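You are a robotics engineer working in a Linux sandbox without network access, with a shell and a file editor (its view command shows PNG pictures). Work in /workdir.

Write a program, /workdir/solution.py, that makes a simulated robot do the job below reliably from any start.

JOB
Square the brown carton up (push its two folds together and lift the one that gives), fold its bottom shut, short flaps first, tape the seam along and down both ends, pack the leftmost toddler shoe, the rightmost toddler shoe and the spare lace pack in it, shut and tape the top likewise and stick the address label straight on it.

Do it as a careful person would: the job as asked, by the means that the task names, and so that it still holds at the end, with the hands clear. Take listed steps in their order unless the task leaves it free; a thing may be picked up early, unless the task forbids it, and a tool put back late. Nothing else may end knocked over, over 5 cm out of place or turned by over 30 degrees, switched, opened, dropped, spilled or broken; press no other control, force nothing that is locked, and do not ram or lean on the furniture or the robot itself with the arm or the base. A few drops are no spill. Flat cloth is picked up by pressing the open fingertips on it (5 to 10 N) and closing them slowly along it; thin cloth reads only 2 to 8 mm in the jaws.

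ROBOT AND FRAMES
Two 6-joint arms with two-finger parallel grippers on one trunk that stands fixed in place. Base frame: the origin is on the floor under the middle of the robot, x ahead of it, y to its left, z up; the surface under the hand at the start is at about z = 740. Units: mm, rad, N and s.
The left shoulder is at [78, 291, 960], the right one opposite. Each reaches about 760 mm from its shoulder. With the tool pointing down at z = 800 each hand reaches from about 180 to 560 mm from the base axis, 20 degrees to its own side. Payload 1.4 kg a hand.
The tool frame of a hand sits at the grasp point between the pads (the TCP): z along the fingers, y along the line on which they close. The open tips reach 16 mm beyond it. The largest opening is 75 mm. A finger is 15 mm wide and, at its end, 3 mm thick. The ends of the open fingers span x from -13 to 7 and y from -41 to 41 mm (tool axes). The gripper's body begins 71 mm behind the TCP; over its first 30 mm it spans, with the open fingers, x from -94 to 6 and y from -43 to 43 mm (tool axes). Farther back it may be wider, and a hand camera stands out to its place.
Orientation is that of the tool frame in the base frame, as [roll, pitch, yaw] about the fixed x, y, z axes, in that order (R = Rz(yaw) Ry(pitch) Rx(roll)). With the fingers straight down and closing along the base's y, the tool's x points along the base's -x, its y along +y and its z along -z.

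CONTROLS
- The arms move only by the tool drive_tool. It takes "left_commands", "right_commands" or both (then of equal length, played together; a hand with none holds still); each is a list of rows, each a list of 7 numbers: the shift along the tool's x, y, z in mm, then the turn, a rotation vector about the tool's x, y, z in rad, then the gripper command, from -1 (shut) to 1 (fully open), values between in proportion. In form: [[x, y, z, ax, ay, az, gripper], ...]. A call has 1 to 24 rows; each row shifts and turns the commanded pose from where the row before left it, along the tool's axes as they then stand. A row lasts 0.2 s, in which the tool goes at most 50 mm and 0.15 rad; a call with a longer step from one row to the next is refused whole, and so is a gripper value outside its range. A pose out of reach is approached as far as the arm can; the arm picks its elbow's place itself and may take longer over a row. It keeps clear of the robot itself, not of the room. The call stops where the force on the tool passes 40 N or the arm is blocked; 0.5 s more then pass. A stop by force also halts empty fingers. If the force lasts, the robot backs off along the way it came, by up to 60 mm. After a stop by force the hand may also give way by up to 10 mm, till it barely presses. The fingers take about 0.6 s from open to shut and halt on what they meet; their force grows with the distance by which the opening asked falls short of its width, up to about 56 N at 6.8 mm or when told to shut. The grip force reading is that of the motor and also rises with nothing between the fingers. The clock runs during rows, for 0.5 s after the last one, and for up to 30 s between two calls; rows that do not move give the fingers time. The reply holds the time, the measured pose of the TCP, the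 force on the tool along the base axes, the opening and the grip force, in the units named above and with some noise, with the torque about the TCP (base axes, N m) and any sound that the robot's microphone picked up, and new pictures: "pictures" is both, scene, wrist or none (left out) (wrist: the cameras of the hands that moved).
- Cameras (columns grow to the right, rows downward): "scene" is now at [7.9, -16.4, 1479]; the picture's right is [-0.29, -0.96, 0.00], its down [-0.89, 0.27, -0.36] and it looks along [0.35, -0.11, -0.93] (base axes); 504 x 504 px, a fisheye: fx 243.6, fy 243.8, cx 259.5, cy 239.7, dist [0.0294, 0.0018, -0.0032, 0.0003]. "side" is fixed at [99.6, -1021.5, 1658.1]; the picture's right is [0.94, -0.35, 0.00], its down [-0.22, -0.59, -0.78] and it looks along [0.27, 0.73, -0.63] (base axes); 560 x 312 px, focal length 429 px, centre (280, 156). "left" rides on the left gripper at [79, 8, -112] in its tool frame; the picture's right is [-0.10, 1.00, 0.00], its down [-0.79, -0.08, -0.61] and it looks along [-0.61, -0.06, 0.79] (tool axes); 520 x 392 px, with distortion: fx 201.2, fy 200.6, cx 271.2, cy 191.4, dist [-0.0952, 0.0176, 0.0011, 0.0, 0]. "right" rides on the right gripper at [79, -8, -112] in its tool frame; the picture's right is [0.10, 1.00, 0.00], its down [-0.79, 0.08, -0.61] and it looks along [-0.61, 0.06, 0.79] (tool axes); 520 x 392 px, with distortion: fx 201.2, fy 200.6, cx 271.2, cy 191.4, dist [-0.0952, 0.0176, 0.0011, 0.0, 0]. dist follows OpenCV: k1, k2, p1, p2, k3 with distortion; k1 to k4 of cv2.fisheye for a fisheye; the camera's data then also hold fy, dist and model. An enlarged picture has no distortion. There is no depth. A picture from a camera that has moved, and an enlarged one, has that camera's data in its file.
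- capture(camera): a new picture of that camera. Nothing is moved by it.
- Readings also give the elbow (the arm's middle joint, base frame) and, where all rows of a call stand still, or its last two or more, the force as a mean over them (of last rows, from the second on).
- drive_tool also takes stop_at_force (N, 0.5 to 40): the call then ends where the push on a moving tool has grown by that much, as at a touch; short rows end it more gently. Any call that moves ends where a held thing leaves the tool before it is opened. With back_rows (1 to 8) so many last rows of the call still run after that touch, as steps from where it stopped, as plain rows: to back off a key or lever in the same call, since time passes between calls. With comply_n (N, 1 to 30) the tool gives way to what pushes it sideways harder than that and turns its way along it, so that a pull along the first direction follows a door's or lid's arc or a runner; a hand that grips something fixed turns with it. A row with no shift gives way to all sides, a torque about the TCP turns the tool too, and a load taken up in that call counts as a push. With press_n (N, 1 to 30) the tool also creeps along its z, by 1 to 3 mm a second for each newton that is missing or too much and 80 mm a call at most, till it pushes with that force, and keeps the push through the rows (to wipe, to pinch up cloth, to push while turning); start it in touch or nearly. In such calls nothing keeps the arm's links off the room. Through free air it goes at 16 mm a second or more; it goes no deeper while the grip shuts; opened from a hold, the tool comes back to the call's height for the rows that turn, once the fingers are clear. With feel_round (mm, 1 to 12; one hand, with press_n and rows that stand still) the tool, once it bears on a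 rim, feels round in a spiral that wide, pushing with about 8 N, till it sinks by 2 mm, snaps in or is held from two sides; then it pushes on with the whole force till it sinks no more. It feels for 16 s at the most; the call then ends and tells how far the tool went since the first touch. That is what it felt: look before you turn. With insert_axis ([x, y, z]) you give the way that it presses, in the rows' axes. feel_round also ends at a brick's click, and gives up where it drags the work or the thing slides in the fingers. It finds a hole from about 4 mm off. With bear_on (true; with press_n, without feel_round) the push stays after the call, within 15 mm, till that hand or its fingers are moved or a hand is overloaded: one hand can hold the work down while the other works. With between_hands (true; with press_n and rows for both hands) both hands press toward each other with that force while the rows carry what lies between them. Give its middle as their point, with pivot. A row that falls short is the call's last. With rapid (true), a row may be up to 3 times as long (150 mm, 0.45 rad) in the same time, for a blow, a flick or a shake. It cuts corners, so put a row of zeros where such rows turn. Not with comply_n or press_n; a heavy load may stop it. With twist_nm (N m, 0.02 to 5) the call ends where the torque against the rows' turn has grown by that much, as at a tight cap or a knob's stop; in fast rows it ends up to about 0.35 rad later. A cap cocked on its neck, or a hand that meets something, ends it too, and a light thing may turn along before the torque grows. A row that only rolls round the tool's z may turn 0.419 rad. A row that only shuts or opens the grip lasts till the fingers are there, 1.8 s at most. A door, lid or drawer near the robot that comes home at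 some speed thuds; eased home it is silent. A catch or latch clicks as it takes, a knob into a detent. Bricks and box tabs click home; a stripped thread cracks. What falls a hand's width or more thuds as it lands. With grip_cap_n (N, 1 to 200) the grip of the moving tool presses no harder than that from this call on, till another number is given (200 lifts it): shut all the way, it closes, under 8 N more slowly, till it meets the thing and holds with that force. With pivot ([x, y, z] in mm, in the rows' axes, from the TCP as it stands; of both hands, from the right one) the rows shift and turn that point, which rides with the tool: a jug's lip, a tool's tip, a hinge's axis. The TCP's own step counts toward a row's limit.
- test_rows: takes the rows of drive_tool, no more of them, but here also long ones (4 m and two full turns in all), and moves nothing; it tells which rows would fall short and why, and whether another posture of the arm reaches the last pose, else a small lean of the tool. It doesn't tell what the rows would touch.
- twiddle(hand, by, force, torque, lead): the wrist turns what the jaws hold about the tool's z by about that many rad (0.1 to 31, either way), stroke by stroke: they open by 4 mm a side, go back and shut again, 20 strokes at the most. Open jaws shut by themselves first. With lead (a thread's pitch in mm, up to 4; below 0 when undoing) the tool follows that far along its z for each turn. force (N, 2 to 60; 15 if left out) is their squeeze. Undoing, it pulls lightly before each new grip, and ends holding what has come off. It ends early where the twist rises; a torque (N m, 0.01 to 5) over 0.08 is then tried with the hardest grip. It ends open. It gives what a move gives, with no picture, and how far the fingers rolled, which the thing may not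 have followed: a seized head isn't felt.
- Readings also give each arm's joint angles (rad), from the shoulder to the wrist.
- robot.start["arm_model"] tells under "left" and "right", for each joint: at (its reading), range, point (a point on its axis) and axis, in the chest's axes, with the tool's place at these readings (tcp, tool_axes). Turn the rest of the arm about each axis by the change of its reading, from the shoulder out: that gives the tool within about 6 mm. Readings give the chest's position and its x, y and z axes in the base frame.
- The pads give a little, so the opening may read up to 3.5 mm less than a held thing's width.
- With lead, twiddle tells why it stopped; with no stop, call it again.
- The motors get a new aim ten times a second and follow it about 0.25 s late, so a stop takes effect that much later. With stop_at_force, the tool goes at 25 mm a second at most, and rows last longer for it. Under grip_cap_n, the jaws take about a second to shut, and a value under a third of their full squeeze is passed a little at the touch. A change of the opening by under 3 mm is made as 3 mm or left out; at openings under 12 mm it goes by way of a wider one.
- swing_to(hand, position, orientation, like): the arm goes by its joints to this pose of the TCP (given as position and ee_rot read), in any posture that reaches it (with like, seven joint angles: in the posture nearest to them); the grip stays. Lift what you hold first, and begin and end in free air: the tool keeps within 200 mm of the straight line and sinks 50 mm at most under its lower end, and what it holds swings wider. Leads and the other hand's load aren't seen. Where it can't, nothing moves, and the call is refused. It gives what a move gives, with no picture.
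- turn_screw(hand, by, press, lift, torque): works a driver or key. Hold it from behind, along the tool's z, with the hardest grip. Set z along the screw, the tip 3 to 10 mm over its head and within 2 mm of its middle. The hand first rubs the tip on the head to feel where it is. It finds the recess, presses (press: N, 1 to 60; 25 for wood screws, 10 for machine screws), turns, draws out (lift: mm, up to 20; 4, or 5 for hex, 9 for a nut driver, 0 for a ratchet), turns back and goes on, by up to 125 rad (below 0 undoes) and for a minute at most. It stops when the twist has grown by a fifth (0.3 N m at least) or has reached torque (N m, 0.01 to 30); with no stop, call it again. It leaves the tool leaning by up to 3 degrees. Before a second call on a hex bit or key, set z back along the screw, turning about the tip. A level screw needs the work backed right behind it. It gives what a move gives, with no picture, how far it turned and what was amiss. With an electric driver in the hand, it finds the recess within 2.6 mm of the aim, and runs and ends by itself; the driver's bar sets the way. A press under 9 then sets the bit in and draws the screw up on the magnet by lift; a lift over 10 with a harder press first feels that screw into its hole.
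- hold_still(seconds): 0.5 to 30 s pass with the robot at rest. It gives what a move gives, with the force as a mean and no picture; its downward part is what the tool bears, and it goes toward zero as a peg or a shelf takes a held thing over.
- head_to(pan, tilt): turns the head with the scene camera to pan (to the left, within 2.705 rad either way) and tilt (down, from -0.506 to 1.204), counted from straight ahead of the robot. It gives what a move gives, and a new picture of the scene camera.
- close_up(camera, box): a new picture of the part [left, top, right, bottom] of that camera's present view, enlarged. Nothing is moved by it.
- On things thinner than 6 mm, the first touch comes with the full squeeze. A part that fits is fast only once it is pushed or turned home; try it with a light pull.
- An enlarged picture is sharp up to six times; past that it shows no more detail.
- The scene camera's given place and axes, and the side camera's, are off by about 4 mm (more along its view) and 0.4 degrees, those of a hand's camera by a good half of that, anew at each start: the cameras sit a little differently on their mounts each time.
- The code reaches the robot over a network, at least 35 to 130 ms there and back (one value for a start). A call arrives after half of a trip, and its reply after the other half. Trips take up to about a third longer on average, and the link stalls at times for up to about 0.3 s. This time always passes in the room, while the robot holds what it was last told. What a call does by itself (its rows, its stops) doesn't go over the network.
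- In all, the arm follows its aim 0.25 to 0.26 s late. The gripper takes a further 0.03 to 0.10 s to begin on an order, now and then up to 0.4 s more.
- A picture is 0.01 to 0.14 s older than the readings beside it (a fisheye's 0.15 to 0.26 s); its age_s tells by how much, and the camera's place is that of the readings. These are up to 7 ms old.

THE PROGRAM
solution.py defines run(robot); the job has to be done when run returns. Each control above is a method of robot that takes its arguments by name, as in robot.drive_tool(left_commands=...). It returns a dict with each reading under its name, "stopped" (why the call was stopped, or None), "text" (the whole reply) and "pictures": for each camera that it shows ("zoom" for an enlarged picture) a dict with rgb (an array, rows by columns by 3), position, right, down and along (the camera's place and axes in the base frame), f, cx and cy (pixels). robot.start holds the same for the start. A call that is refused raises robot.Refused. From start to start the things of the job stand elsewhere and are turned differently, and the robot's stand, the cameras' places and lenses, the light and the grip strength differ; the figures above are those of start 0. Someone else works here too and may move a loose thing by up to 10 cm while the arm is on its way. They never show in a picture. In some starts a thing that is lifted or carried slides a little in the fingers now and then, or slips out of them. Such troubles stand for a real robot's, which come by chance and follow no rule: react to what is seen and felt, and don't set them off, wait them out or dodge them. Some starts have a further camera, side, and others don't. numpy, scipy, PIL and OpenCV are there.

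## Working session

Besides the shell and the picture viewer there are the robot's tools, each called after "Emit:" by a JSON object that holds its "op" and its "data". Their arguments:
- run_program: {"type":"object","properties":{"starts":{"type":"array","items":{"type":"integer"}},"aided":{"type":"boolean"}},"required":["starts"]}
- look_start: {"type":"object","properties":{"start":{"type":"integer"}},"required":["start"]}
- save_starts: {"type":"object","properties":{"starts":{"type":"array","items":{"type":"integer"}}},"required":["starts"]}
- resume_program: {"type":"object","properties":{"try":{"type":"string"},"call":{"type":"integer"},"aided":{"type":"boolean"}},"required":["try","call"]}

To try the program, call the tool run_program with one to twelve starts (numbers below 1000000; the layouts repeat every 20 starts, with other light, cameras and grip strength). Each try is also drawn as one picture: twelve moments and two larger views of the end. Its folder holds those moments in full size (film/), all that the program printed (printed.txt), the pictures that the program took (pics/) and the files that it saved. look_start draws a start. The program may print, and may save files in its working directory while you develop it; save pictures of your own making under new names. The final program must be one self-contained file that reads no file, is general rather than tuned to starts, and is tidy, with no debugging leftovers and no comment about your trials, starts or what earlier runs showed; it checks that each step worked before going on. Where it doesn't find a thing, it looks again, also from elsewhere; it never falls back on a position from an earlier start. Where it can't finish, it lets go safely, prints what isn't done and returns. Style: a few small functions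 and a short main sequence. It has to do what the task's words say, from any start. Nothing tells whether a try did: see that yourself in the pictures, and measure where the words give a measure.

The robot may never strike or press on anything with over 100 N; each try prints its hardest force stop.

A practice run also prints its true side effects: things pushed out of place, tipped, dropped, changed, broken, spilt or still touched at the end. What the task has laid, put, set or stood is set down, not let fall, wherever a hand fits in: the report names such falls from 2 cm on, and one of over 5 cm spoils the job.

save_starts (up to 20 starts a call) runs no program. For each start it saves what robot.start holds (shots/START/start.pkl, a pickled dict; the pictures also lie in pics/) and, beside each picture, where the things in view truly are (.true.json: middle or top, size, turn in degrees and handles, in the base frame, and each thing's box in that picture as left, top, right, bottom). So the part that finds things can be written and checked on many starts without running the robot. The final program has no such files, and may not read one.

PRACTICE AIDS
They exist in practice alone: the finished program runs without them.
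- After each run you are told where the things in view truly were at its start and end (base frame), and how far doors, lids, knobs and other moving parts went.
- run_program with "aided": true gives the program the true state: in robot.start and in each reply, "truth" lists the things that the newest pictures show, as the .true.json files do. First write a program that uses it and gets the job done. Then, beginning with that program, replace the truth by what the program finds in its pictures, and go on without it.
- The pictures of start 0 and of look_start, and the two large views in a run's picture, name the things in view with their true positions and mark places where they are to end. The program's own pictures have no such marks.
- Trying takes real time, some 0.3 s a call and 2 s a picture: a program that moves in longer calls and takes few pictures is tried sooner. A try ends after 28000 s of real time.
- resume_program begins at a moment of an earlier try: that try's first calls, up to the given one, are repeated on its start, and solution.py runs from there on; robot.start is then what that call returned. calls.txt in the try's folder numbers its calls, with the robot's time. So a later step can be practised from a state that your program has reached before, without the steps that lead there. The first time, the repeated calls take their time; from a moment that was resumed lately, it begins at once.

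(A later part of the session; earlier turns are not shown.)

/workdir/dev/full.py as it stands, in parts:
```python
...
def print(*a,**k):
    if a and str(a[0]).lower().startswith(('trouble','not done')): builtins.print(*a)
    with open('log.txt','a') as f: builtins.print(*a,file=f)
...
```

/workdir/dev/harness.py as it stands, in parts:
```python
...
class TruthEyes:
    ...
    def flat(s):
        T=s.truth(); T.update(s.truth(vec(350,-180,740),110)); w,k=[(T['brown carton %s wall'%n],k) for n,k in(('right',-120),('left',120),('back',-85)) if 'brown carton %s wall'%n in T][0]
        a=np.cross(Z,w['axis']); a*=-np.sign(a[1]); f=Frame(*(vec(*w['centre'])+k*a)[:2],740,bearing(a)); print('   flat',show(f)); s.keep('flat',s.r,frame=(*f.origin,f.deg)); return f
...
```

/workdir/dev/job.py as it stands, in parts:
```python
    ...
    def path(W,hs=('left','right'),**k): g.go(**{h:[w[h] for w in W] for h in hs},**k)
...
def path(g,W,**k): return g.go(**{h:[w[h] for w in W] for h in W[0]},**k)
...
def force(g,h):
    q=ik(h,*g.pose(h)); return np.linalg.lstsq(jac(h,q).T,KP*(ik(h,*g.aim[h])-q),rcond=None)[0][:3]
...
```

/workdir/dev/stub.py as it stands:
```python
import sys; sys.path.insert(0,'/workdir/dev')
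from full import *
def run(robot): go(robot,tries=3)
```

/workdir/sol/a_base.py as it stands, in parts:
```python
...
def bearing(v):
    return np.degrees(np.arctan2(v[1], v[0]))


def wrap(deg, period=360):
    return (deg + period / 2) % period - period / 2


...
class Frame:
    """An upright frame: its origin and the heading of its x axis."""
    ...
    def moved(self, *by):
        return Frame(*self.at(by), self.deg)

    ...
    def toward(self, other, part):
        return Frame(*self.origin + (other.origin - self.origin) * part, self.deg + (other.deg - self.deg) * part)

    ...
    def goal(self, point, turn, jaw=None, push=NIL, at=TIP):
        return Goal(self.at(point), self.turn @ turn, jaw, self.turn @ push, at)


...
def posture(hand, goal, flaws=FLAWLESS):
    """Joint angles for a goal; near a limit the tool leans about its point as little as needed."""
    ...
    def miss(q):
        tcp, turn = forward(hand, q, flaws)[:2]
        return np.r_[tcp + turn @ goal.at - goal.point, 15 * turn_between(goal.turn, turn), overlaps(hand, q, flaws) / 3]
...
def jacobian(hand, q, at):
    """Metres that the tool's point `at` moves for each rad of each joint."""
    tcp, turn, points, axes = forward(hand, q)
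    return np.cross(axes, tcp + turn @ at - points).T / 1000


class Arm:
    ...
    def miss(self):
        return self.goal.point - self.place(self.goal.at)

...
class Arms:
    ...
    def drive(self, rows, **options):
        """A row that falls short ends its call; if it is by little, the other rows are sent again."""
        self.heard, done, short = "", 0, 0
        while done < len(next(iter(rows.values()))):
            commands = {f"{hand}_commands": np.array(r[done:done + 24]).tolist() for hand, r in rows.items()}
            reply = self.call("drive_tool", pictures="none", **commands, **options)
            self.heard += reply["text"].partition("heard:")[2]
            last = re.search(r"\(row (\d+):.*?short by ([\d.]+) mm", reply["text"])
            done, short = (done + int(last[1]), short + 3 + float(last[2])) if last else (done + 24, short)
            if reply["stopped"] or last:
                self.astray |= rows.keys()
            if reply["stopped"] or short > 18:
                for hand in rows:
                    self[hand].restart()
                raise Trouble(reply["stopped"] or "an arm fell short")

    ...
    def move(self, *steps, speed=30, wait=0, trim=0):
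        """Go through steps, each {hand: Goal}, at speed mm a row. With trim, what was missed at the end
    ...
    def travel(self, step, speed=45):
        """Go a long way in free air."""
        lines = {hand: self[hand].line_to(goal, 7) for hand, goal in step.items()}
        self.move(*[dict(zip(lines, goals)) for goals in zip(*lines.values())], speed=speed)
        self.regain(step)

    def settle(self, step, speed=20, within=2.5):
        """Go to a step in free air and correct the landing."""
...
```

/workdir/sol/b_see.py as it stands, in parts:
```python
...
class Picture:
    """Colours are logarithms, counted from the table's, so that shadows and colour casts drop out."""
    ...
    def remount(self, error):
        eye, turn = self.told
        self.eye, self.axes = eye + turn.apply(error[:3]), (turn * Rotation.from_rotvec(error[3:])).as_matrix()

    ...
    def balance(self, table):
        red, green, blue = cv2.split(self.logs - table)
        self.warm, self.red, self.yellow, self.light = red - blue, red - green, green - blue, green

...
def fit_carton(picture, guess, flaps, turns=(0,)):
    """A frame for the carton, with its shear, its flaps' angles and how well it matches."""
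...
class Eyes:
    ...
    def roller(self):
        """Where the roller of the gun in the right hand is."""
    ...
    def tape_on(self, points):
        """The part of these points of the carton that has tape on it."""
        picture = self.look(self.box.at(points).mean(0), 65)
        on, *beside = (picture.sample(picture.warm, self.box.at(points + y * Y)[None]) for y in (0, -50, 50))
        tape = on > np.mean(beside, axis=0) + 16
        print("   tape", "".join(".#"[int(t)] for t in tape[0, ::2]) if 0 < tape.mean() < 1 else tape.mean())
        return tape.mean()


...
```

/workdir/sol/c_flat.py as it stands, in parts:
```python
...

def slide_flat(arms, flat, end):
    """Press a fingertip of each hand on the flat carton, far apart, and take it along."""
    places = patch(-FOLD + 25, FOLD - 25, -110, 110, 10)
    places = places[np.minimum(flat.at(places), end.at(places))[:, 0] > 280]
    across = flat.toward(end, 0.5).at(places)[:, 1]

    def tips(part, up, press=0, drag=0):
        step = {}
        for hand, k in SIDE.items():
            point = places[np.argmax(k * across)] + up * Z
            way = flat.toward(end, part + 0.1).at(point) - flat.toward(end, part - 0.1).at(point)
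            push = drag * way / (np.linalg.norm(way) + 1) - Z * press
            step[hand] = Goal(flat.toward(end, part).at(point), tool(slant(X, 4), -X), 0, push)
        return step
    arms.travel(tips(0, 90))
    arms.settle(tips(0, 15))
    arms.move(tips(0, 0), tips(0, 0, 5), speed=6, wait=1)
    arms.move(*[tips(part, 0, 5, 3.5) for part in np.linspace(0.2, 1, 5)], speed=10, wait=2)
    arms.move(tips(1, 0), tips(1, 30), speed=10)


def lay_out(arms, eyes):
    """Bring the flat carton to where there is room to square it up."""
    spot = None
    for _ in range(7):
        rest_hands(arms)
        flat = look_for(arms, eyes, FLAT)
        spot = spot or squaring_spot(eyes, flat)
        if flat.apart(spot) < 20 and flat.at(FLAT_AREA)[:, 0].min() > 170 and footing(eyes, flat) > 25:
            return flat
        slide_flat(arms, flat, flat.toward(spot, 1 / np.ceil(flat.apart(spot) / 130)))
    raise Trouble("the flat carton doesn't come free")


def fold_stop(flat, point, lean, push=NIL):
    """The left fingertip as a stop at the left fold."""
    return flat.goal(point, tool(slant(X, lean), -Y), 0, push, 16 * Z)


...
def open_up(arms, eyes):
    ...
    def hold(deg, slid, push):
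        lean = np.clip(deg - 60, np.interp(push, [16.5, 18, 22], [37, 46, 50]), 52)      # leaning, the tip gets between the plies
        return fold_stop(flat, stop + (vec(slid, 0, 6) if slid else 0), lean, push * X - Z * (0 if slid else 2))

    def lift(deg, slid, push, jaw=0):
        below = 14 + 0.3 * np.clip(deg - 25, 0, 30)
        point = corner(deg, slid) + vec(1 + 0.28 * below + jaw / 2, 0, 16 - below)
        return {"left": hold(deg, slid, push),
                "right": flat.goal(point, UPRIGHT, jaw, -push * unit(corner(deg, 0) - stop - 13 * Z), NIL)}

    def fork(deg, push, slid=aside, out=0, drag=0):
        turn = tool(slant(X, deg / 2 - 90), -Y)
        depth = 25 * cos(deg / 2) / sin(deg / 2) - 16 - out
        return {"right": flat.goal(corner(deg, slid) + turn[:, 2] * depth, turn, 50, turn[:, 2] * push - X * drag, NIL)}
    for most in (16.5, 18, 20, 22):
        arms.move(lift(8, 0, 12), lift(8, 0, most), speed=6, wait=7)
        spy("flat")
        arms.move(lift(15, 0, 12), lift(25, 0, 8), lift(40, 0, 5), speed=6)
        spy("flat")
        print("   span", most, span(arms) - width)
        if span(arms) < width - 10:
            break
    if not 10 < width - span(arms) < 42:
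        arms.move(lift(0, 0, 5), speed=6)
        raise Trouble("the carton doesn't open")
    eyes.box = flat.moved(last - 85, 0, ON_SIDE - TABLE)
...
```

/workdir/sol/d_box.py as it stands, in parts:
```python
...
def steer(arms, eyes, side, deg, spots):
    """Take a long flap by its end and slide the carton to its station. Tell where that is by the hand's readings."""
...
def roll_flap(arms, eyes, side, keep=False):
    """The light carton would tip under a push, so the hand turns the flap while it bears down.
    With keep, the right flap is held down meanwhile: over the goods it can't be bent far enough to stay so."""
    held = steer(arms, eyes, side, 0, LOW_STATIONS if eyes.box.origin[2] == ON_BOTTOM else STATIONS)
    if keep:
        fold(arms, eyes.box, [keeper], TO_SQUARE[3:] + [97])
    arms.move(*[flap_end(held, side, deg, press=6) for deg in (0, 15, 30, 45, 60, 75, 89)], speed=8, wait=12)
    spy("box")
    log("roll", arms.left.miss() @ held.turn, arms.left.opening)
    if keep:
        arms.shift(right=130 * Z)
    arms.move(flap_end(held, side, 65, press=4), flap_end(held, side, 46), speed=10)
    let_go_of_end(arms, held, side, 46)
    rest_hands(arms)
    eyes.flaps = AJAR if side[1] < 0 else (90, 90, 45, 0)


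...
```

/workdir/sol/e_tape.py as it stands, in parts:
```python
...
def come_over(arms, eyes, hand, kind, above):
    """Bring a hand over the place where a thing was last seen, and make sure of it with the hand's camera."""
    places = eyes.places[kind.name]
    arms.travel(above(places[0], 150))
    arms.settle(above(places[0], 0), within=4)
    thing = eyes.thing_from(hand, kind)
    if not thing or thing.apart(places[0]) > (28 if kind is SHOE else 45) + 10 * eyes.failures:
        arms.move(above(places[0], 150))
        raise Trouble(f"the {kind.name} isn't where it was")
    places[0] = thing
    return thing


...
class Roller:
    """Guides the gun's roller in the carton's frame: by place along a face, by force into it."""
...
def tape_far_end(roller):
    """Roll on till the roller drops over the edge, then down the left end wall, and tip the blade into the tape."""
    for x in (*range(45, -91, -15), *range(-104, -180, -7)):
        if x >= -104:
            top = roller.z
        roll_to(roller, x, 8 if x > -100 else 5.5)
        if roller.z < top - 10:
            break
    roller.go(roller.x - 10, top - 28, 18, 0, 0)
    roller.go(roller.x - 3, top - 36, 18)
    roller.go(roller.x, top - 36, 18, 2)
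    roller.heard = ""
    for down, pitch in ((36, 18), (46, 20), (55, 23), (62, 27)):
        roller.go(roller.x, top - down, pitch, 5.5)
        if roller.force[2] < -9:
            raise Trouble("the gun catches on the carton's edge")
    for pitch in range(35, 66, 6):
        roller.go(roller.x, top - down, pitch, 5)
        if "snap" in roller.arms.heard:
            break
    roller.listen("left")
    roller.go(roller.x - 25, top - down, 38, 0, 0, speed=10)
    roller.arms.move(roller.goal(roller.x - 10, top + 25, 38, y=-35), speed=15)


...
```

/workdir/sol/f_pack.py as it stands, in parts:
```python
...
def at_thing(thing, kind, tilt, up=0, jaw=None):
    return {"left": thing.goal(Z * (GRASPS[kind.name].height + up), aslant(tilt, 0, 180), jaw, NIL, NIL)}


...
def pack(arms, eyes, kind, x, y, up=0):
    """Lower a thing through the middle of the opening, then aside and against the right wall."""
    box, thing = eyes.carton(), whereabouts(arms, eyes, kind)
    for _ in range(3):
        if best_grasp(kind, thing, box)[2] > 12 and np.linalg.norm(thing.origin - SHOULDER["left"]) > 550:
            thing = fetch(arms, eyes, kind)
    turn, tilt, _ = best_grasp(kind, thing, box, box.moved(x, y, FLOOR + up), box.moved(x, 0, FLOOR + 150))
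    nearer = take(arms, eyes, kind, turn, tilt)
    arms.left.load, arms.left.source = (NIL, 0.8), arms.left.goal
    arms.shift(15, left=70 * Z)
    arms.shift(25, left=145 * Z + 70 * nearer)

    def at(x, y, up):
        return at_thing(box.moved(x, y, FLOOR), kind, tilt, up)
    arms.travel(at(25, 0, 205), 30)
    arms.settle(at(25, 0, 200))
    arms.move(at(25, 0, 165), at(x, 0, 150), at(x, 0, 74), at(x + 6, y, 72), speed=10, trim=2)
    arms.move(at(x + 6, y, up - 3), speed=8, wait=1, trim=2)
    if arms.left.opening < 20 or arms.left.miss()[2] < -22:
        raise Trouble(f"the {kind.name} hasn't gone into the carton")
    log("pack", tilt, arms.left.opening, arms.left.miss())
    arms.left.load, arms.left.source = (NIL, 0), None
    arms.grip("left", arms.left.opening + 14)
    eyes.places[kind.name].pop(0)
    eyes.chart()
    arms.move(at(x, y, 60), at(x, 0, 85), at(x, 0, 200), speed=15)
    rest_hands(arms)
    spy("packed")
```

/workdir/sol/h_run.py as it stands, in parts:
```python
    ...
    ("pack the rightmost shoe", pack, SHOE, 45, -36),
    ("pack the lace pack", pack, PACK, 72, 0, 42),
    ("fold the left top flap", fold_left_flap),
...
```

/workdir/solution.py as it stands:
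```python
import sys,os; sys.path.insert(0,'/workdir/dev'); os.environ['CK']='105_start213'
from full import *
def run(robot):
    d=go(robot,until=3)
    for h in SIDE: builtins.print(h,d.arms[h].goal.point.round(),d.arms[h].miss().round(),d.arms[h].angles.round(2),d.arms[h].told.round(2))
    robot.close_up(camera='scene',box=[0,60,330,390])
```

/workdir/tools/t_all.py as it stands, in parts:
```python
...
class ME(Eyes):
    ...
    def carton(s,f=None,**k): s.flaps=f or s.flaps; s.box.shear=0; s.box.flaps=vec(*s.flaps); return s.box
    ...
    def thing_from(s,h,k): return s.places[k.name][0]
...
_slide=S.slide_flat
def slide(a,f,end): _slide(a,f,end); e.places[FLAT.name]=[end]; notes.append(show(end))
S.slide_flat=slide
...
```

```bash
cd /workdir; sed -n '/== 16/,$p' runs/105_start202/log.txt | cut -c1-190 | grep -v '^# fold' | head -14; echo; sed -n '/== 18/,$p' runs/105_start206/log.txt | cut -c1-150 | head -75; echo; grep -B3 -A3 "stopped" runs/105_start200/log.txt | cut -c1-170
```

```text
== 16fold_right_flap: call 453 t838
   box (387,-230,792,-58) th88 fb90 lt49 rt94
   box (390,-227,792,-59) th88 bb90 fb90 lb90 lt49 rt94
   box (379,-259,792,-68) th88 bb90 fb90 lb90 lt49 rt94
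   box (360,-265,792,-73) th88 bb90 fb90 lb90 lt49 rt94
    > (357,-268,792,-73) th88 bb90 fb90 lb90 lt92 rt94
   ! 476 left hand out of reach, approached as far as the arm can: row 10 (row 10: the arm would meet the robot's body; short by 3.0 mm and 0.052 rad)
   ! 477 left hand out of reach, approached as far as the arm can: row 1 (row 1: the arm would meet the robot's body; short by 3.0 mm and 0.052 rad)
   ! 478 left hand out of reach, approached as far as the arm can: row 1 (row 1: the arm would meet the robot's body; short by 5.0 mm and 0.052 rad)
Trouble: an arm fell short
    > (361,-260,792,-74) th88 bt71 fb90 lb90 lt94 rb90 rt94
   ! 484 left hand out of reach, approached as far as the arm can: row 20 (row 20: joint 4 at its end (1 is at the shoulder); short by 14.0 mm and 0.07 rad)
   ! 485 left hand out of reach, approached as far as the arm can: row 1 (row 1: joint 4 at its end (1 is at the shoulder); short by 20.0 mm and 0.105 rad)
   box (356,-247,792,-67) th88 bt37 fb90 lb90 lt83 rt94

== 18roll_flap: call 538 t976
   box (399,-165,792,-71) th89 ft45 lt88
   box (400,-164,794,-72) th89 bb90 bt47 fb90 ft45 lb90 lt88 rt93
   box (397,-220,795,-53) th89 bb90 bt46 fb90 ft45 lb90 lt88 rt93
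   box (403,-222,795,-52) th89 bb90 bt46 fb90 ft45 lb90 lt88 rt93
   r tape gun err [-4. -4. -0.] 
   table at -3
   box (410,-214,792,-51) th90 bb90 bt45 fb90 ft45 lt88 rt93
   near [ 4. -1. -0.] 0.87
   box (410,-214,792,-51) th90 bb90 bt90 fb90 ft89 lb90 lt90 rt93 q1.00/0.78
#   165 95 92 > 154 2 96 F 0.9 -1.6 0.0  
#   165 20 92 > 150 -1 19 F 0.9 -2.1 0.0  
   roller off -8 err -1 m0.67
#   163 0 92 > 149 0 -3 F 0.8 -3.3 1.1  
#   146 0 92 > 138 -3 0 F -1.2 -2.0 0.2  
#   138 0 92 > 136 0 0 F -2.9 -1.7 -0.0  rip 
#   136 0 92 > 134 0 -1 F -5.3 -2.7 0.6  
   ! 589 heard: snap, rip
#   134 8 92 > 132 1 7 F -5.8 -3.7 1.3  snap, rip 
#   134 20 92 > 132 -1 19 F -5.9 -3.3 1.2  
#   134 32 92 > 132 0 30 F -5.9 -3.3 1.5  rip 
#   134 38 92 > 135 -1 38 F -2.3 -2.2 0.8  
#   134 43 92 > 135 0 41 F -2.3 -1.9 1.0  
#   134 48 92 > 135 0 49 F -2.3 -1.2 0.3  
#   134 53 92 > 135 0 53 F -2.2 -1.1 0.3  
#   134 58 92 > 134 0 59 F -2.2 -0.8 -0.1  
#   134 63 92 > 128 2 66 F -1.7 -2.0 -0.5  
#   134 68 92 > 127 1 68 F -1.6 -3.3 -0.2  
#   134 73 92 > 105 -6 71 F -0.6 -2.5 -0.3  
#   113 75 92 > 98 -3 72 F 0.9 -2.7 0.8  
#   113 71 92 > 109 -1 71 F 1.0 -1.8 -2.0  
#   113 68 92 > 115 0 70 F 0.9 -1.6 -7.4  rip 
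#   94 70 92 > 109 1 70 F -0.1 -1.5 -6.6  
#   80 65 90 > 87 1 64 F -0.5 -2.1 -7.3  rip 
#   60 64 88 > 58 0 64 F -0.4 -2.2 -8.0  rip 
#   45 64 82 > 45 -1 64 F -0.5 -1.0 -8.8  
#   30 64 77 > 29 0 64 F -0.4 -1.0 -8.1  rip 
#   15 64 72 > 11 0 64 F -0.0 -0.4 -8.7  rip 
#   0 64 67 > 0 -2 65 F 0.7 1.9 -10.4  rip 
#   -15 65 61 > -18 1 66 F 1.6 2.8 -9.2  rip 
#   -30 66 55 > -36 0 66 F 3.6 5.0 -10.4  rip 
#   -45 66 49 > -49 4 65 F 3.1 3.5 -6.7  
#   -60 65 43 > -64 0 65 F 4.8 5.0 -9.3  rip 
#   -75 65 36 > -77 1 64 F 4.6 4.4 -7.5  
#   -90 64 30 > -93 1 63 F 5.6 5.0 -8.4  rip 
#   -104 63 24 > -105 2 63 F 5.2 4.3 -5.3  
#   -111 63 22 > -112 2 63 F 4.9 3.8 -5.4  
#   -118 63 22 > -117 0 63 F 5.1 4.1 -5.5  
#   -125 63 22 > -133 2 50 F 5.2 3.8 -3.1  
#   -143 35 18 > -169 18 40 F 3.7 4.6 -2.5  
   ! 627 heard: snap
#   -172 27 18 > -188 15 23 F 4.5 3.1 -2.2  snap 
#   -188 27 18 > -202 15 18 F 2.7 1.6 -1.5  
#   -202 27 18 > -193 -5 32 F 2.7 1.2 -1.2  
#   -193 17 20 > -166 -23 27 F 1.9 2.2 -0.4  
#   -166 8 23 > -139 -16 26 F 1.6 1.6 -1.2  
#   -139 1 27 > -131 -8 8 F 7.3 4.5 -3.5  rip 
#   -131 1 35 > -133 0 2 F 5.7 5.0 -4.2  
#   -133 1 41 > -133 0 4 F 5.1 5.0 -4.8  
#   -133 1 47 > -134 0 5 F 5.1 5.0 -5.7  
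   ! 636 heard: snap
#   -134 1 53 > -135 0 4 F 5.1 5.0 -6.4  snap 
#   -160 1 38 > -195 24 14 F 3.3 5.0 -3.5  
   box (410,-215,792,-51) th89 ft90 lt90
   tape ....##########################################################################..........
Trouble: the tape doesn't cover the seam
    > (410,-215,792,-51) th89 ft90 lt90
   z tape gun err [106. -15. -65.]  q0.34/0.00
   z tape gun err [-62.  19.  64.]  q0.34/0.00
   r tape gun err [-3. -9.  1.] 
   r tape gun err [-5. -4. -1.]  q1.00/0.65
   table at -3
   box? (411,-215,794,-50) [90. 90. 98. 91.] 
   near [ 3.  2. -0.] 0.87
   box (410,-214,792,-51) th90 bb90 bt90 fb90 ft90 lb90 lt90 rt93 q1.00/0.76

== 1calibrate: call 32 t36
   right -0.4 0.4 0.0 1.0 -0.7 -3.4 -4.3 -3.8 -12.1 0.7 -1.7 0.96
== 2calibrate: call 50 t65
   ! 79 stopped in row 23 (left hand): the force on the tool passed its limit at 40 N (the readings are from after the stop); the commanded pose is now the me
Trouble: stopped in row 23 (left hand): the force on the tool passed its limit at 40 N (the readings are from after the stop); the commanded pose is now the measured one
#fold [('l', -142.0, 21.0, 10.3), ('b', 62.0, 36.0, 169.7)] [-219.   -1.    5.] [185.   1.  20.] [16.   0.1 -2. ] [-16.1  -0.1  -0.8]
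#fold [('l', -162.0, 60.0, 40.3), ('b', 24.0, 116.0, 139.7)] [-222.   -2.    3.] [152.  -1. 101.] [ 5.3 -0.  -2. ] [-5.4  0.4 -1.3]
   span 16.5 -23.516762265088403
```

```bash
cd /workdir; cat > /tmp/a.py <<'E'
import sys,re; sys.path.insert(0,'/workdir/dev'); sys.path.insert(0,'/workdir/tools')
from harness import *
np.set_printoptions(precision=3,suppress=True)
box=Frame(410,-214,ON_BOTTOM,-51); R=Roller(None,box)
for x,z,p,F in((30,64,77,(0,0,0)),(-30,66,55,(3.6,5,-2.4)),(-104,63,24,(5.2,4.3,0)),(-143,35,18,(3.7,4.6,-2.5)),(-188,27,18,(2.7,1.6,-1.5))):
    g=R.goal(x,z,p)['right']; q=posture('right',g); j=box.turn.T@jacobian('right',q,g.at); K=np.linalg.inv(j/STIFFNESS@j.T)/1000; w,v=np.linalg.eigh(K)
    print(x,q.round(2),'dq',(j.T@vec(*F)/STIFFNESS).round(3),'\n   K',w.round(2),v.T.round(1).tolist())
E
python /tmp/a.py; for r in runs/10[45]*; do grep -E "^#   -1(04|11) [0-9]+ 2[24] >" $r/log.txt | awk -v r=${r:5} 'BEGIN{printf "%s ",r} NR%2==1 && NR<5 {printf "| %s %s ",$10,$11} END{print ""}'; done | paste - - 
```

```text
30 [-0.08 -0.38  2.55 -0.48  0.84 -0.3 ] dq [0. 0. 0. 0. 0. 0.] 
   K [0.05 0.14 1.66] [[0.8, 0.4, 0.6], [0.6, -0.6, -0.5], [0.1, 0.8, -0.6]]
-30 [ 0.64 -0.68  2.8  -0.48  1.58 -0.61] dq [-0.007  0.003 -0.005 -0.061  0.002 -0.049] 
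   K [0.06 0.1  2.87] [[0.1, 0.6, 0.8], [-0.9, 0.4, -0.2], [-0.4, -0.7, 0.6]]
-104 [ 1.46  0.14  2.81 -1.32  2.43 -1.11] dq [-0.019  0.001  0.003  0.008 -0.005 -0.064] 
   K [0.08 0.19 1.56] [[-0.7, 0.7, -0.1], [0.2, 0.4, 0.9], [-0.6, -0.7, 0.4]]
-143 [ 1.57  0.4   2.67 -1.39  2.54 -1.12] dq [-0.014  0.005  0.002 -0.001 -0.044  0.008] 
   K [0.08 0.2  1.17] [[-0.8, 0.6, -0.2], [0.1, 0.4, 0.9], [-0.7, -0.7, 0.4]]
-188 [ 1.6   0.52  2.39 -1.21  2.72 -1.03] dq [-0.012  0.006  0.007  0.011 -0.005 -0.001] 
   K [0.08 0.23 0.75] [[-0.7, 0.6, -0.3], [0.0, 0.5, 0.9], [-0.7, -0.6, 0.4]]
104_start181 | 0.2 0.8 | -17.4 -4.0 	104_start183 | 1.5 2.2 | 1.4 2.0 
104_start184 | 0.2 0.5 	104_start185 | -1.8 -1.8 | -0.5 0.9 
104_start187 | 0.6 1.6 | 1.1 2.0 	104_start189 | -1.4 -0.6 | 0.4 1.1 
104_start191 | 0.3 1.2 | 1.4 2.6 	104_start193 
104_start194 | -2.0 -1.6 | -3.6 -3.4 	104_start195 | 1.0 1.4 | 0.5 0.8 
104_start198 | -1.2 -0.3 | -1.6 -0.7 	104_start199 | -1.6 -0.7 | -1.7 -1.0 
105_start200 | -0.2 0.8 | 0.5 1.2 	105_start201 | -1.2 -0.7 | -3.1 -2.9 
105_start202 | -0.7 0.3 	105_start204 | -1.5 -0.9 
105_start206 | 2.0 2.3 | 5.2 4.3 	105_start209 | -0.4 0.5 
105_start210 | 0.6 1.3 | 0.7 1.2 	105_start211 | -1.0 0.2 
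105_start212 | -0.3 0.1 	105_start213 
105_start214 | -0.3 0.8 	105_start216 | -0.3 0.6 | 0.2 1.4 
```

```bash
cd /workdir; sed -n 66,84p runs/105_start200/calls.txt | tr '\n' ';'; echo; ls runs/105_start200/d_0[5-9]* | sed 's/.*d_//' | tr '\n' ' '; cat runs/105_start200/printed.txt | cut -c1-300;  for r in runs/10[45]*; do grep -E "^#   -1[0-9]+ -?[0-9]+ 18 >" $r/log.txt | awk 'NR%4==2 && NR<9 {printf "%s ",$10}'; done; cat > /tmp/a.py <<'E'
import sys,re; sys.path.insert(0,'/workdir/dev'); sys.path.insert(0,'/workdir/tools')
from harness import *
def load(f):
    r=f.rsplit('/',1)[0]; h=open(r+'/ck_2calibrate.pkl','rb'); pickle.load(h); n,L,R,e,v=pickle.load(h)
    d=pickle.load(open(f,'rb')); p=Picture(d['pic']); p.remount(e['errors']['scene']); p.balance(e['table']); return d,p
for f in sorted(glob.glob('/workdir/runs/105_start202/d_[45]*box.pkl'))[-5:]:
    d,p=load(f); g=Frame(*d['c'][:2],ON_BOTTOM,wrap(bearing(d['a'])+60,180)-60)
    print(f[-12:],d['now'].get('bt'),[(b.flaps.round().tolist(),round(b.match,3)) for b in (fit_carton(p,g,fl) for fl in((90,70,0,0),(90,70,30,0)))])
E
python /tmp/a.py
```

```text
66 103.3 s drive_tool;67 103.4 s close_up;68 106.9 s drive_tool;69 108.3 s drive_tool;70 110.4 s drive_tool;71 112.8 s drive_tool;72 115.1 s drive_tool;73 117.2 s drive_tool;74 120.6 s drive_tool;75 120.6 s close_up;76 124.2 s drive_tool;77 125.8 s drive_tool;78 128.0 s drive_tool;79 133.1 s drive_tool;80 135.0 s drive_tool;81 136.6 s drive_tool;82 138.1 s drive_tool;83 139.7 s drive_tool;84 141.9 s drive_tool;
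050_flatcarton.pkl 051_flatcarton.pkl 059_flatcarton.pkl 067_flatcarton.pkl 075_flatcarton.pkl 092_flatcarton.pkl Trouble: stopped in row 23 (left hand): the force on the tool passed its limit at 40 N (the readings are from after the stop); the commanded pose is now the measured one
0.1 -0.7 1.0 1.6 0.8 -0.9 -0.2 1.1 1.6 -0.5 0.9 0.0 1.0 -1.3 -2.3 2.1 1.5 -0.0 -0.7 -0.2 -0.1 0.4 0.4 -1.4 -1.7 0.0 -0.3 1.9 4.5 0.7 1.1 0.4 -0.3 0.5 0.4 1.1 1.3 _493_box.pkl 36.6 [([89.0, 85.0, 27.0, 3.0], np.float64(0.837)), ([89.0, 85.0, 38.0, 2.0], np.float64(0.842))]
_507_box.pkl 36.6 [([87.0, 85.0, 36.0, 3.0], np.float64(0.835)), ([90.0, 84.0, 37.0, 2.0], np.float64(0.84))]
_521_box.pkl 36.6 [([88.0, 84.0, 36.0, 3.0], np.float64(0.839)), ([91.0, 83.0, 37.0, 2.0], np.float64(0.841))]
_535_box.pkl 36.6 [([89.0, 85.0, 36.0, 3.0], np.float64(0.84)), ([91.0, 84.0, 38.0, 2.0], np.float64(0.842))]
_549_box.pkl 36.6 [([90.0, 84.0, 27.0, 2.0], np.float64(0.838)), ([92.0, 84.0, 37.0, 2.0], np.float64(0.842))]
```

```bash
cd /workdir; tools/e <<'E'
sub(C,"""        lean = np.clip(deg - 60, np.interp(push, [16.5, 18, 22], [37, 46, 50]), 52)      # leaning, the tip gets between the plies
        return fold_stop(flat, stop + (vec(slid, 0, 6) if slid else 0), lean, push * X - Z * (0 if slid else 2))
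""","""        return fold_stop(flat, stop + (vec(slid, 0, 6) if slid else 0), np.clip(deg - 60, tilt, 52), push * X - Z * (0 if slid else 2))
""")
sub(C,"""    for most in (16.5, 18, 20, 22):
        arms.move(lift(8, 0, 12), lift(8, 0, most), speed=6, wait=7)
        spy("flat")
""","""    for most, tilt in ((16.5, 39), (18, 47), (20, 51), (22, 49)):       # well tilted, the left tip bears between the plies
        arms.move(lift(8, 0, 12), lift(8, 0, most), speed=6, wait=7)
""")
sub(C,"""        spy("flat")
""","")
sub(C,"def slide_flat(arms, flat, end):","def slide_flat(arms, eyes, flat, end):")
sub(C,"""    across = flat.toward(end, 0.5).at(places)[:, 1]
""","""    across = flat.toward(end, 0.5).at(places)[:, 1]
    room = vec(*[min(55, eyes.room(np.array([flat.at(place), end.at(place)]) + 50 * X)) for place in places])
""")
sub(C,"places[np.argmax(k * across)]","places[np.argmax(k * across + 2 * room)]")
sub(C,"slide_flat(arms, flat, flat.toward","slide_flat(arms, eyes, flat, flat.toward")
sub('tools/t_all.py',"def slide(a,f,end): _slide(a,f,end)","def slide(a,e,f,end): _slide(a,e,f,end)")
sub(P,"""    def at(x, y, up):
        return at_thing(box.moved(x, y, FLOOR), kind, tilt, up)
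    arms.travel(at(25, 0, 205), 30)
    arms.settle(at(25, 0, 200))
    arms.move(at(25, 0, 165), at(x, 0, 150), at(x, 0, 74), at(x + 6, y, 72), speed=10, trim=2)
""","""    def at(x, y, up, dip=0):
        return at_thing(box.moved(x, y, FLOOR), kind, tilt - dip, up)
    dip = max(0, tilt - 28) * (kind is SHOE)        # toe first, so that the hand's camera clears the left flap
    arms.travel(at(28, 0, 205 + dip, dip), 30)
    arms.settle(at(28, 0, 200 + dip, dip))
    arms.move(at(28, 0, 165, dip), at(x, 0, 150, dip), at(x, 0, 74), at(x + 6, y, 72), speed=10, trim=2)
""")
sub(P,"arms.left.miss()[2] < -22","arms.left.miss()[2] < -32")
sub(H,"PACK, 72, 0, 42","PACK, 68, 0, 44")
sub(T,"""    thing = eyes.thing_from(hand, kind)
""","""    thing = eyes.thing_from(hand, kind) or eyes.failures and places[0]
""")
sub(T,'''and make sure of it with the hand's camera."""''','''and make sure of it with the hand's camera.
    After a failure the head has just looked for it, and that will do."""''')
sub(B,"np.mean(beside, axis=0) + 16","np.mean(beside, axis=0) + 8")
sub(T,"""    roller.go(roller.x - 10, top - 28, 18, 0, 0)
    roller.go(roller.x - 3, top - 36, 18)
    roller.go(roller.x, top - 36, 18, 2)
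    roller.heard = ""
""","""    roller.force = NIL
    roller.go(roller.x - 10, top - 28, 18)
    roller.go(roller.x - 3, top - 36, 18)
    idle, roller.heard = roller.force[0], ""
    roller.go(roller.x, top - 36, 18, idle + 1.6)
""")
sub(T,"top - down, pitch, 5.5)","top - down, pitch, idle + 5)")
sub(T,"top - down, pitch, 5)","top - down, pitch, idle + 4.6)")
sub(T,"""    roller.go(roller.x - 25, top - down, 38, 0, 0, speed=10)
    roller.arms.move(roller.goal(roller.x - 10, top + 25, 38, y=-35), speed=15)
""","""    roller.arms.move(roller.goal(roller.x - 25, top - down, 38), roller.goal(roller.x - 35, top + 25, 38, y=-35), speed=12)
""")
sub(A,"short > 18","short > 32")
sub(D,"""    held = steer(arms, eyes, side, 0, LOW_STATIONS""","""    start = max(0, eyes.carton().flaps[2 if side[1] > 0 else 3]) if eyes.failures else 0
    held = steer(arms, eyes, side, start, LOW_STATIONS""")
sub(D,"for deg in (0, 15, 30, 45, 60, 75, 89)]","for deg in np.linspace(start, 89, 7)]")
E
python tools/t_all.py 3,12,13,14 0 1 2 3 4 5 6 7 8 9 10 11 12 13 14 15 16 17 18 19; cat sol/g_label.py; cat tools/build.py
```

```text
lint done
0/3 (316,-194,740,-90) | 0/12  g0/28/3 | 0/13  g0/28/3 | 0/14  g0/32/5 l-feeder 4@2 lean-l 10@0 | 
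1/3 (388,-218,740,-90) | 1/12  g0/28/3  lean-l 8@11 | 1/13  g0/28/3  lean-l 8@11 | 1/14  g0/44/3  | 
2/3 (316,-298,740,-90) lean-r 10@27 | 2/12  g0/36/3   lean-l 13@6 | 2/13  g0/44/3   lean-l 14@6 | 2/14  g0/40/3   | 
3/3 (340,-130,740,-90) | 3/12  g0/28/3    lean-l 8@11 | 3/13  g0/28/3    lean-l 8@11 | 3/14  g0/40/3    | 
4/3 (324,-234,740,-90) | 4/12  g0/36/3     lean-l 8@0 | 4/13  g0/28/3     lean-l 9@11 | 4/14  g0/25/4     lean-l 16@11 | 
5/3 (316,-330,740,-90) lean-l 9@12 lean-r 10@27 | 5/12  g0/36/3      lean-l 13@6 | 5/13  g0/28/4      lean-l 15@11 | 5/14  g0/40/3      | 
6/3 (316,-234,740,-90) | 6/12  g0/28/3       lean-l 11@11 | 6/13  g0/28/3       lean-l 11@11 | 6/14  g180/32/3       lean-l 13@0 | 
7/3 (324,-218,740,-90) | 7/12  g0/28/3        lean-l 8@11 | 7/13  g0/28/3        lean-l 8@11 | 7/14  g0/44/4        | 
8/12  g0/44/3         lean-l 12@6 | 8/13  g0/36/3         lean-l 11@6 | 8/14  g0/40/3         | 
9/3 (380,-218,740,-95) | 9/12 fetch g0/44/4          lean-l 10@14 | 9/13  g0/44/5          lean-l 13@0 | 9/14  g0/40/3          lean-l 12@0 | 
10/3 (316,-66,740,-90) r-gun 2@9 | 10/12  g0/28/3           | 10/13  g0/28/3           | 10/14  g0/32/3           | 
11/3 (324,-290,740,-90) lean-r 10@27 | 11/12  g0/44/3            lean-l 10@6 | 11/13  g0/36/3            lean-l 9@7 | 11/14  g0/25/4            lean-l 18@11 | 
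12/3 (396,-170,740,-95) lean-l 12@0 | 12/12 fetch fetch g0/44/3             lean-l 23@0 | 12/13  g0/44/3             lean-l 8@0 | 12/14  g0/40/3             lean-l 13@0 | 
13/3 (332,-122,740,-90) | 13/12  g0/20/3              lean-l 9@11 | 13/13  g0/28/3              | 13/14  g0/4/8              lean-l 29@11 | 
14/3 (340,-162,740,-90) | 14/12  g0/28/3               | 14/13  g0/28/3               | 14/14  g0/40/3               | 
15/12  g0/28/3                | 15/13  g0/28/3                | 15/14  g0/40/3                | 
16/3 (324,-194,740,-90) lean-l 11@0 | 16/12  g0/28/3                 | 16/13  g0/28/3                 | 16/14  g180/25/11                 lean-l 11@0 | 
17/3 (396,-186,740,-90) | 17/12  g0/28/3                  lean-l 8@11 | 17/13  g0/28/3                  lean-l 8@11 | 17/14  g0/40/3                  | 
18/3 (316,-98,740,-90) l-shoe -16@13 | 18/12  g0/28/3                   | 18/13  g0/28/3                   | 18/14  g0/40/3                   | 
19/3 (356,-178,740,-100) r-gun 2@16 | 19/12  g0/28/3                    | 19/13  g0/28/3                    | 19/14  g0/40/3                    | 


# ---------------------------------------------------------------- the label
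# The label's frame is at its middle, with x from its free end toward the feeder.

# The fingers point skew degrees off the label's x; they dip by themselves, and pitch about the label's y.
Hold = namedtuple("Hold", "hand skew camera dip pitch")
HOLDS = [Hold("left", skew, camera, 0, pitch) for pitch in (15, 25, 34) for skew in (0, -15, 15, -30, 30) for camera in (90, -90)]
HOLDS += [Hold("right", skew, -90, dip, 10) for dip in (10, 24, 36) for skew in (50, 60, 40)]
PINCH = -38       # between the label's end and the feeder's lip
PAPER, LIP = 0.25, 1.2      # jaws that read more hold these


def fingers_on_label(hold):
    return tool(slant(heading(hold.skew), 90 - hold.dip), heading(hold.skew + hold.camera))


def at_label(label, hold, x, up, jaw=None, back=0):
    turn = spin(Y, hold.pitch) @ fingers_on_label(hold)
    return {hold.hand: label.goal(vec(x, -hold.skew / 6, up) - back * heading(hold.skew), turn, jaw, NIL, TIP + 3 * Z)}


def label_hold(box, label):
    """The first way to take the label that is within reach and clear of the carton."""
    return min(HOLDS, key=lambda hold: max(3, *[awkward(at_label(label, hold, PINCH, 0, back=back), box, TOP) for back in (0, 42)]))


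def take_label(arms, eyes, box):
    """Pinch the label's free end and draw it off the feeder. Tell how to hold it level."""
    label = (eyes.find(LABEL, eyes.places[LABEL.name][0].origin, 140) or [look_for(arms, eyes, LABEL)])[0].moved(0, 0, 75)
    hold = label_hold(box, label)
    print("  ", hold)
    x, low = PINCH - 4 * sin(hold.skew)**2 + min(5 * eyes.failures, 10), -8 * sin(hold.dip + hold.pitch)
    arms.travel(at_label(label, hold, x, 130, 0, 48))
    arms.settle(at_label(label, hold, x, 65, back=52))
    label = eyes.label_from(hold.hand, label)
    arms.settle(at_label(label, hold, x, 0, 52, 43))
    for _ in range(5):
        arms.settle(at_label(label, hold, x, low), speed=8)
        spy(hold.hand)
        opening = arms.grip(hold.hand, 0)
        print("   opening", x, opening)
        if opening < LIP:
            arms.move(*[at_label(label, hold, x - out, up) for out, up in ((10, 6), (30, 25), (65, 65), (85, 140))], speed=8)
            return hold._replace(dip=0, pitch=12)
        arms.grip(hold.hand, 40)
        x -= 5
    raise Trouble("the fingers don't get hold of the label")


def true_up(arms, eyes, hold):
    """Show the label to the head, with the carton behind it. Tell where and how to hold it so that it lands straight."""
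    arms.travel(at_label(eyes.box.moved(0, -24, TOP), hold, -80, 130, 0), 20)
    arms.settle(at_label(eyes.box.moved(0, -24, TOP), hold, -85, 100), speed=10)
    spy("label")
    aside, deg = eyes.label_in(hold)
    return eyes.box.moved(0, -41 - aside + (hold.skew - deg) / 6, TOP), hold._replace(skew=hold.skew - deg, pitch=38 + abs(hold.skew) / 6)


def presser(top, hand, x, up, press=0):
    """A fingertip on top of the carton."""
    turn = aslant(-12, 18, -120) if hand == "right" else aslant(40, -42, 135)
    return {hand: top.goal(vec(x, 14 * (hand == "left"), 3 + up), turn, 0, -press * Z)}


def lay_label(arms, top, hold):
    """Let the hanging end touch down, lay the rest after it, and hold it down while the finger comes off."""
    other = "right" if hold.hand == "left" else "left"
    arms.travel(at_label(top, hold, -9, 140, 0), 20)
    arms.settle(at_label(top, hold, -9, 112), speed=10)
    spy(hold.hand)
    spy("label")
    arms.move(*[at_label(top, hold, x, up) for x, up in ((-10, 76), (-20, 54), (-30, 32), (-36, 15))], speed=6)
    spy("label")
    arms.travel(presser(top, other, 45, 110))
    arms.settle(presser(top, other, 36, 30))
    arms.move(presser(top, other, 36, 0), presser(top, other, 36, 0, 8), speed=6)
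    arms.move(at_label(top, hold, -38, 20, 14), speed=4, wait=2)
    arms.move(at_label(top, hold, -45, 20, back=10), at_label(top, hold, -52, 28, back=42), speed=5)
    spy("label")
    arms.move(at_label(top.moved(0, 30 * SIDE[hold.hand], 0), hold, -52, 60, back=50))
    arms.move(presser(top, other, 36, 0), presser(top, other, 36, 25), speed=8)
    rest_hands(arms)
    spy("label")


def stick_label(arms, eyes):
    hold = take_label(arms, eyes, eyes.carton(SHUT))
    for _ in range(2):
        lay_label(arms, *true_up(arms, eyes, hold))
        with suppress(Trouble):
            return stuck_label(eyes)
    raise Trouble("the label doesn't stay on the carton")


def stuck_label(eyes):
    for label in eyes.find(STUCK, eyes.carton(least_match=0.5).origin, 90):
        return label
    raise Trouble("the label isn't on the carton")


def press_label(arms, eyes):
    """Dab the label down all over; a stroke would drag the carton along."""
    label = stuck_label(eyes).moved(0, 0, 2 * TOP)
    arms.travel(presser(label, "right", 40, 60))
    for x, y in grid([40, 0, -40], [-22, 0, 22]):
        arms.move(*[presser(label.moved(0, y, 0), "right", x, up, press)
                    for up, press in ((18, 0), (0, 0), (0, 5), (0, 0), (18, 0))], speed=10)
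    rest_hands(arms)
    spy("label")
    if abs(wrap(stuck_label(eyes).deg - eyes.box.deg, 180)) > 10:
        raise Trouble("the label is askew")
"join sol/*.py into one file without the dev calls"
import ast,glob,re,sys
src=''.join(open(f).read() for f in sorted(glob.glob('/workdir/sol/*.py'))); L=src.split('\n'); drop=set()
for n in ast.walk(ast.parse(src)):
    if isinstance(n,ast.FunctionDef) and n.name in('spy','seen','log'): drop|=set(range(n.lineno-1,n.end_lineno))
    if isinstance(n,ast.Expr) and isinstance(n.value,ast.Call) and isinstance(n.value.func,ast.Name):
        f=n.value.func.id
        if f in('spy','seen','log') or f=='print' and L[n.lineno-1].strip().startswith('print(" '): drop|=set(range(n.lineno-1,n.end_lineno))
out=re.sub(r'\n{4,}','\n\n\n','\n'.join(l for i,l in enumerate(L) if i not in drop)).rstrip()+'\n'; ast.parse(out)
open(sys.argv[1] if len(sys.argv)>1 else '/workdir/solution.py','w').write(out); print(len(out.split('\n')),'lines')
```

```bash
cd /workdir; cp dev/stub.py solution.py
```

```text
(no output)
```

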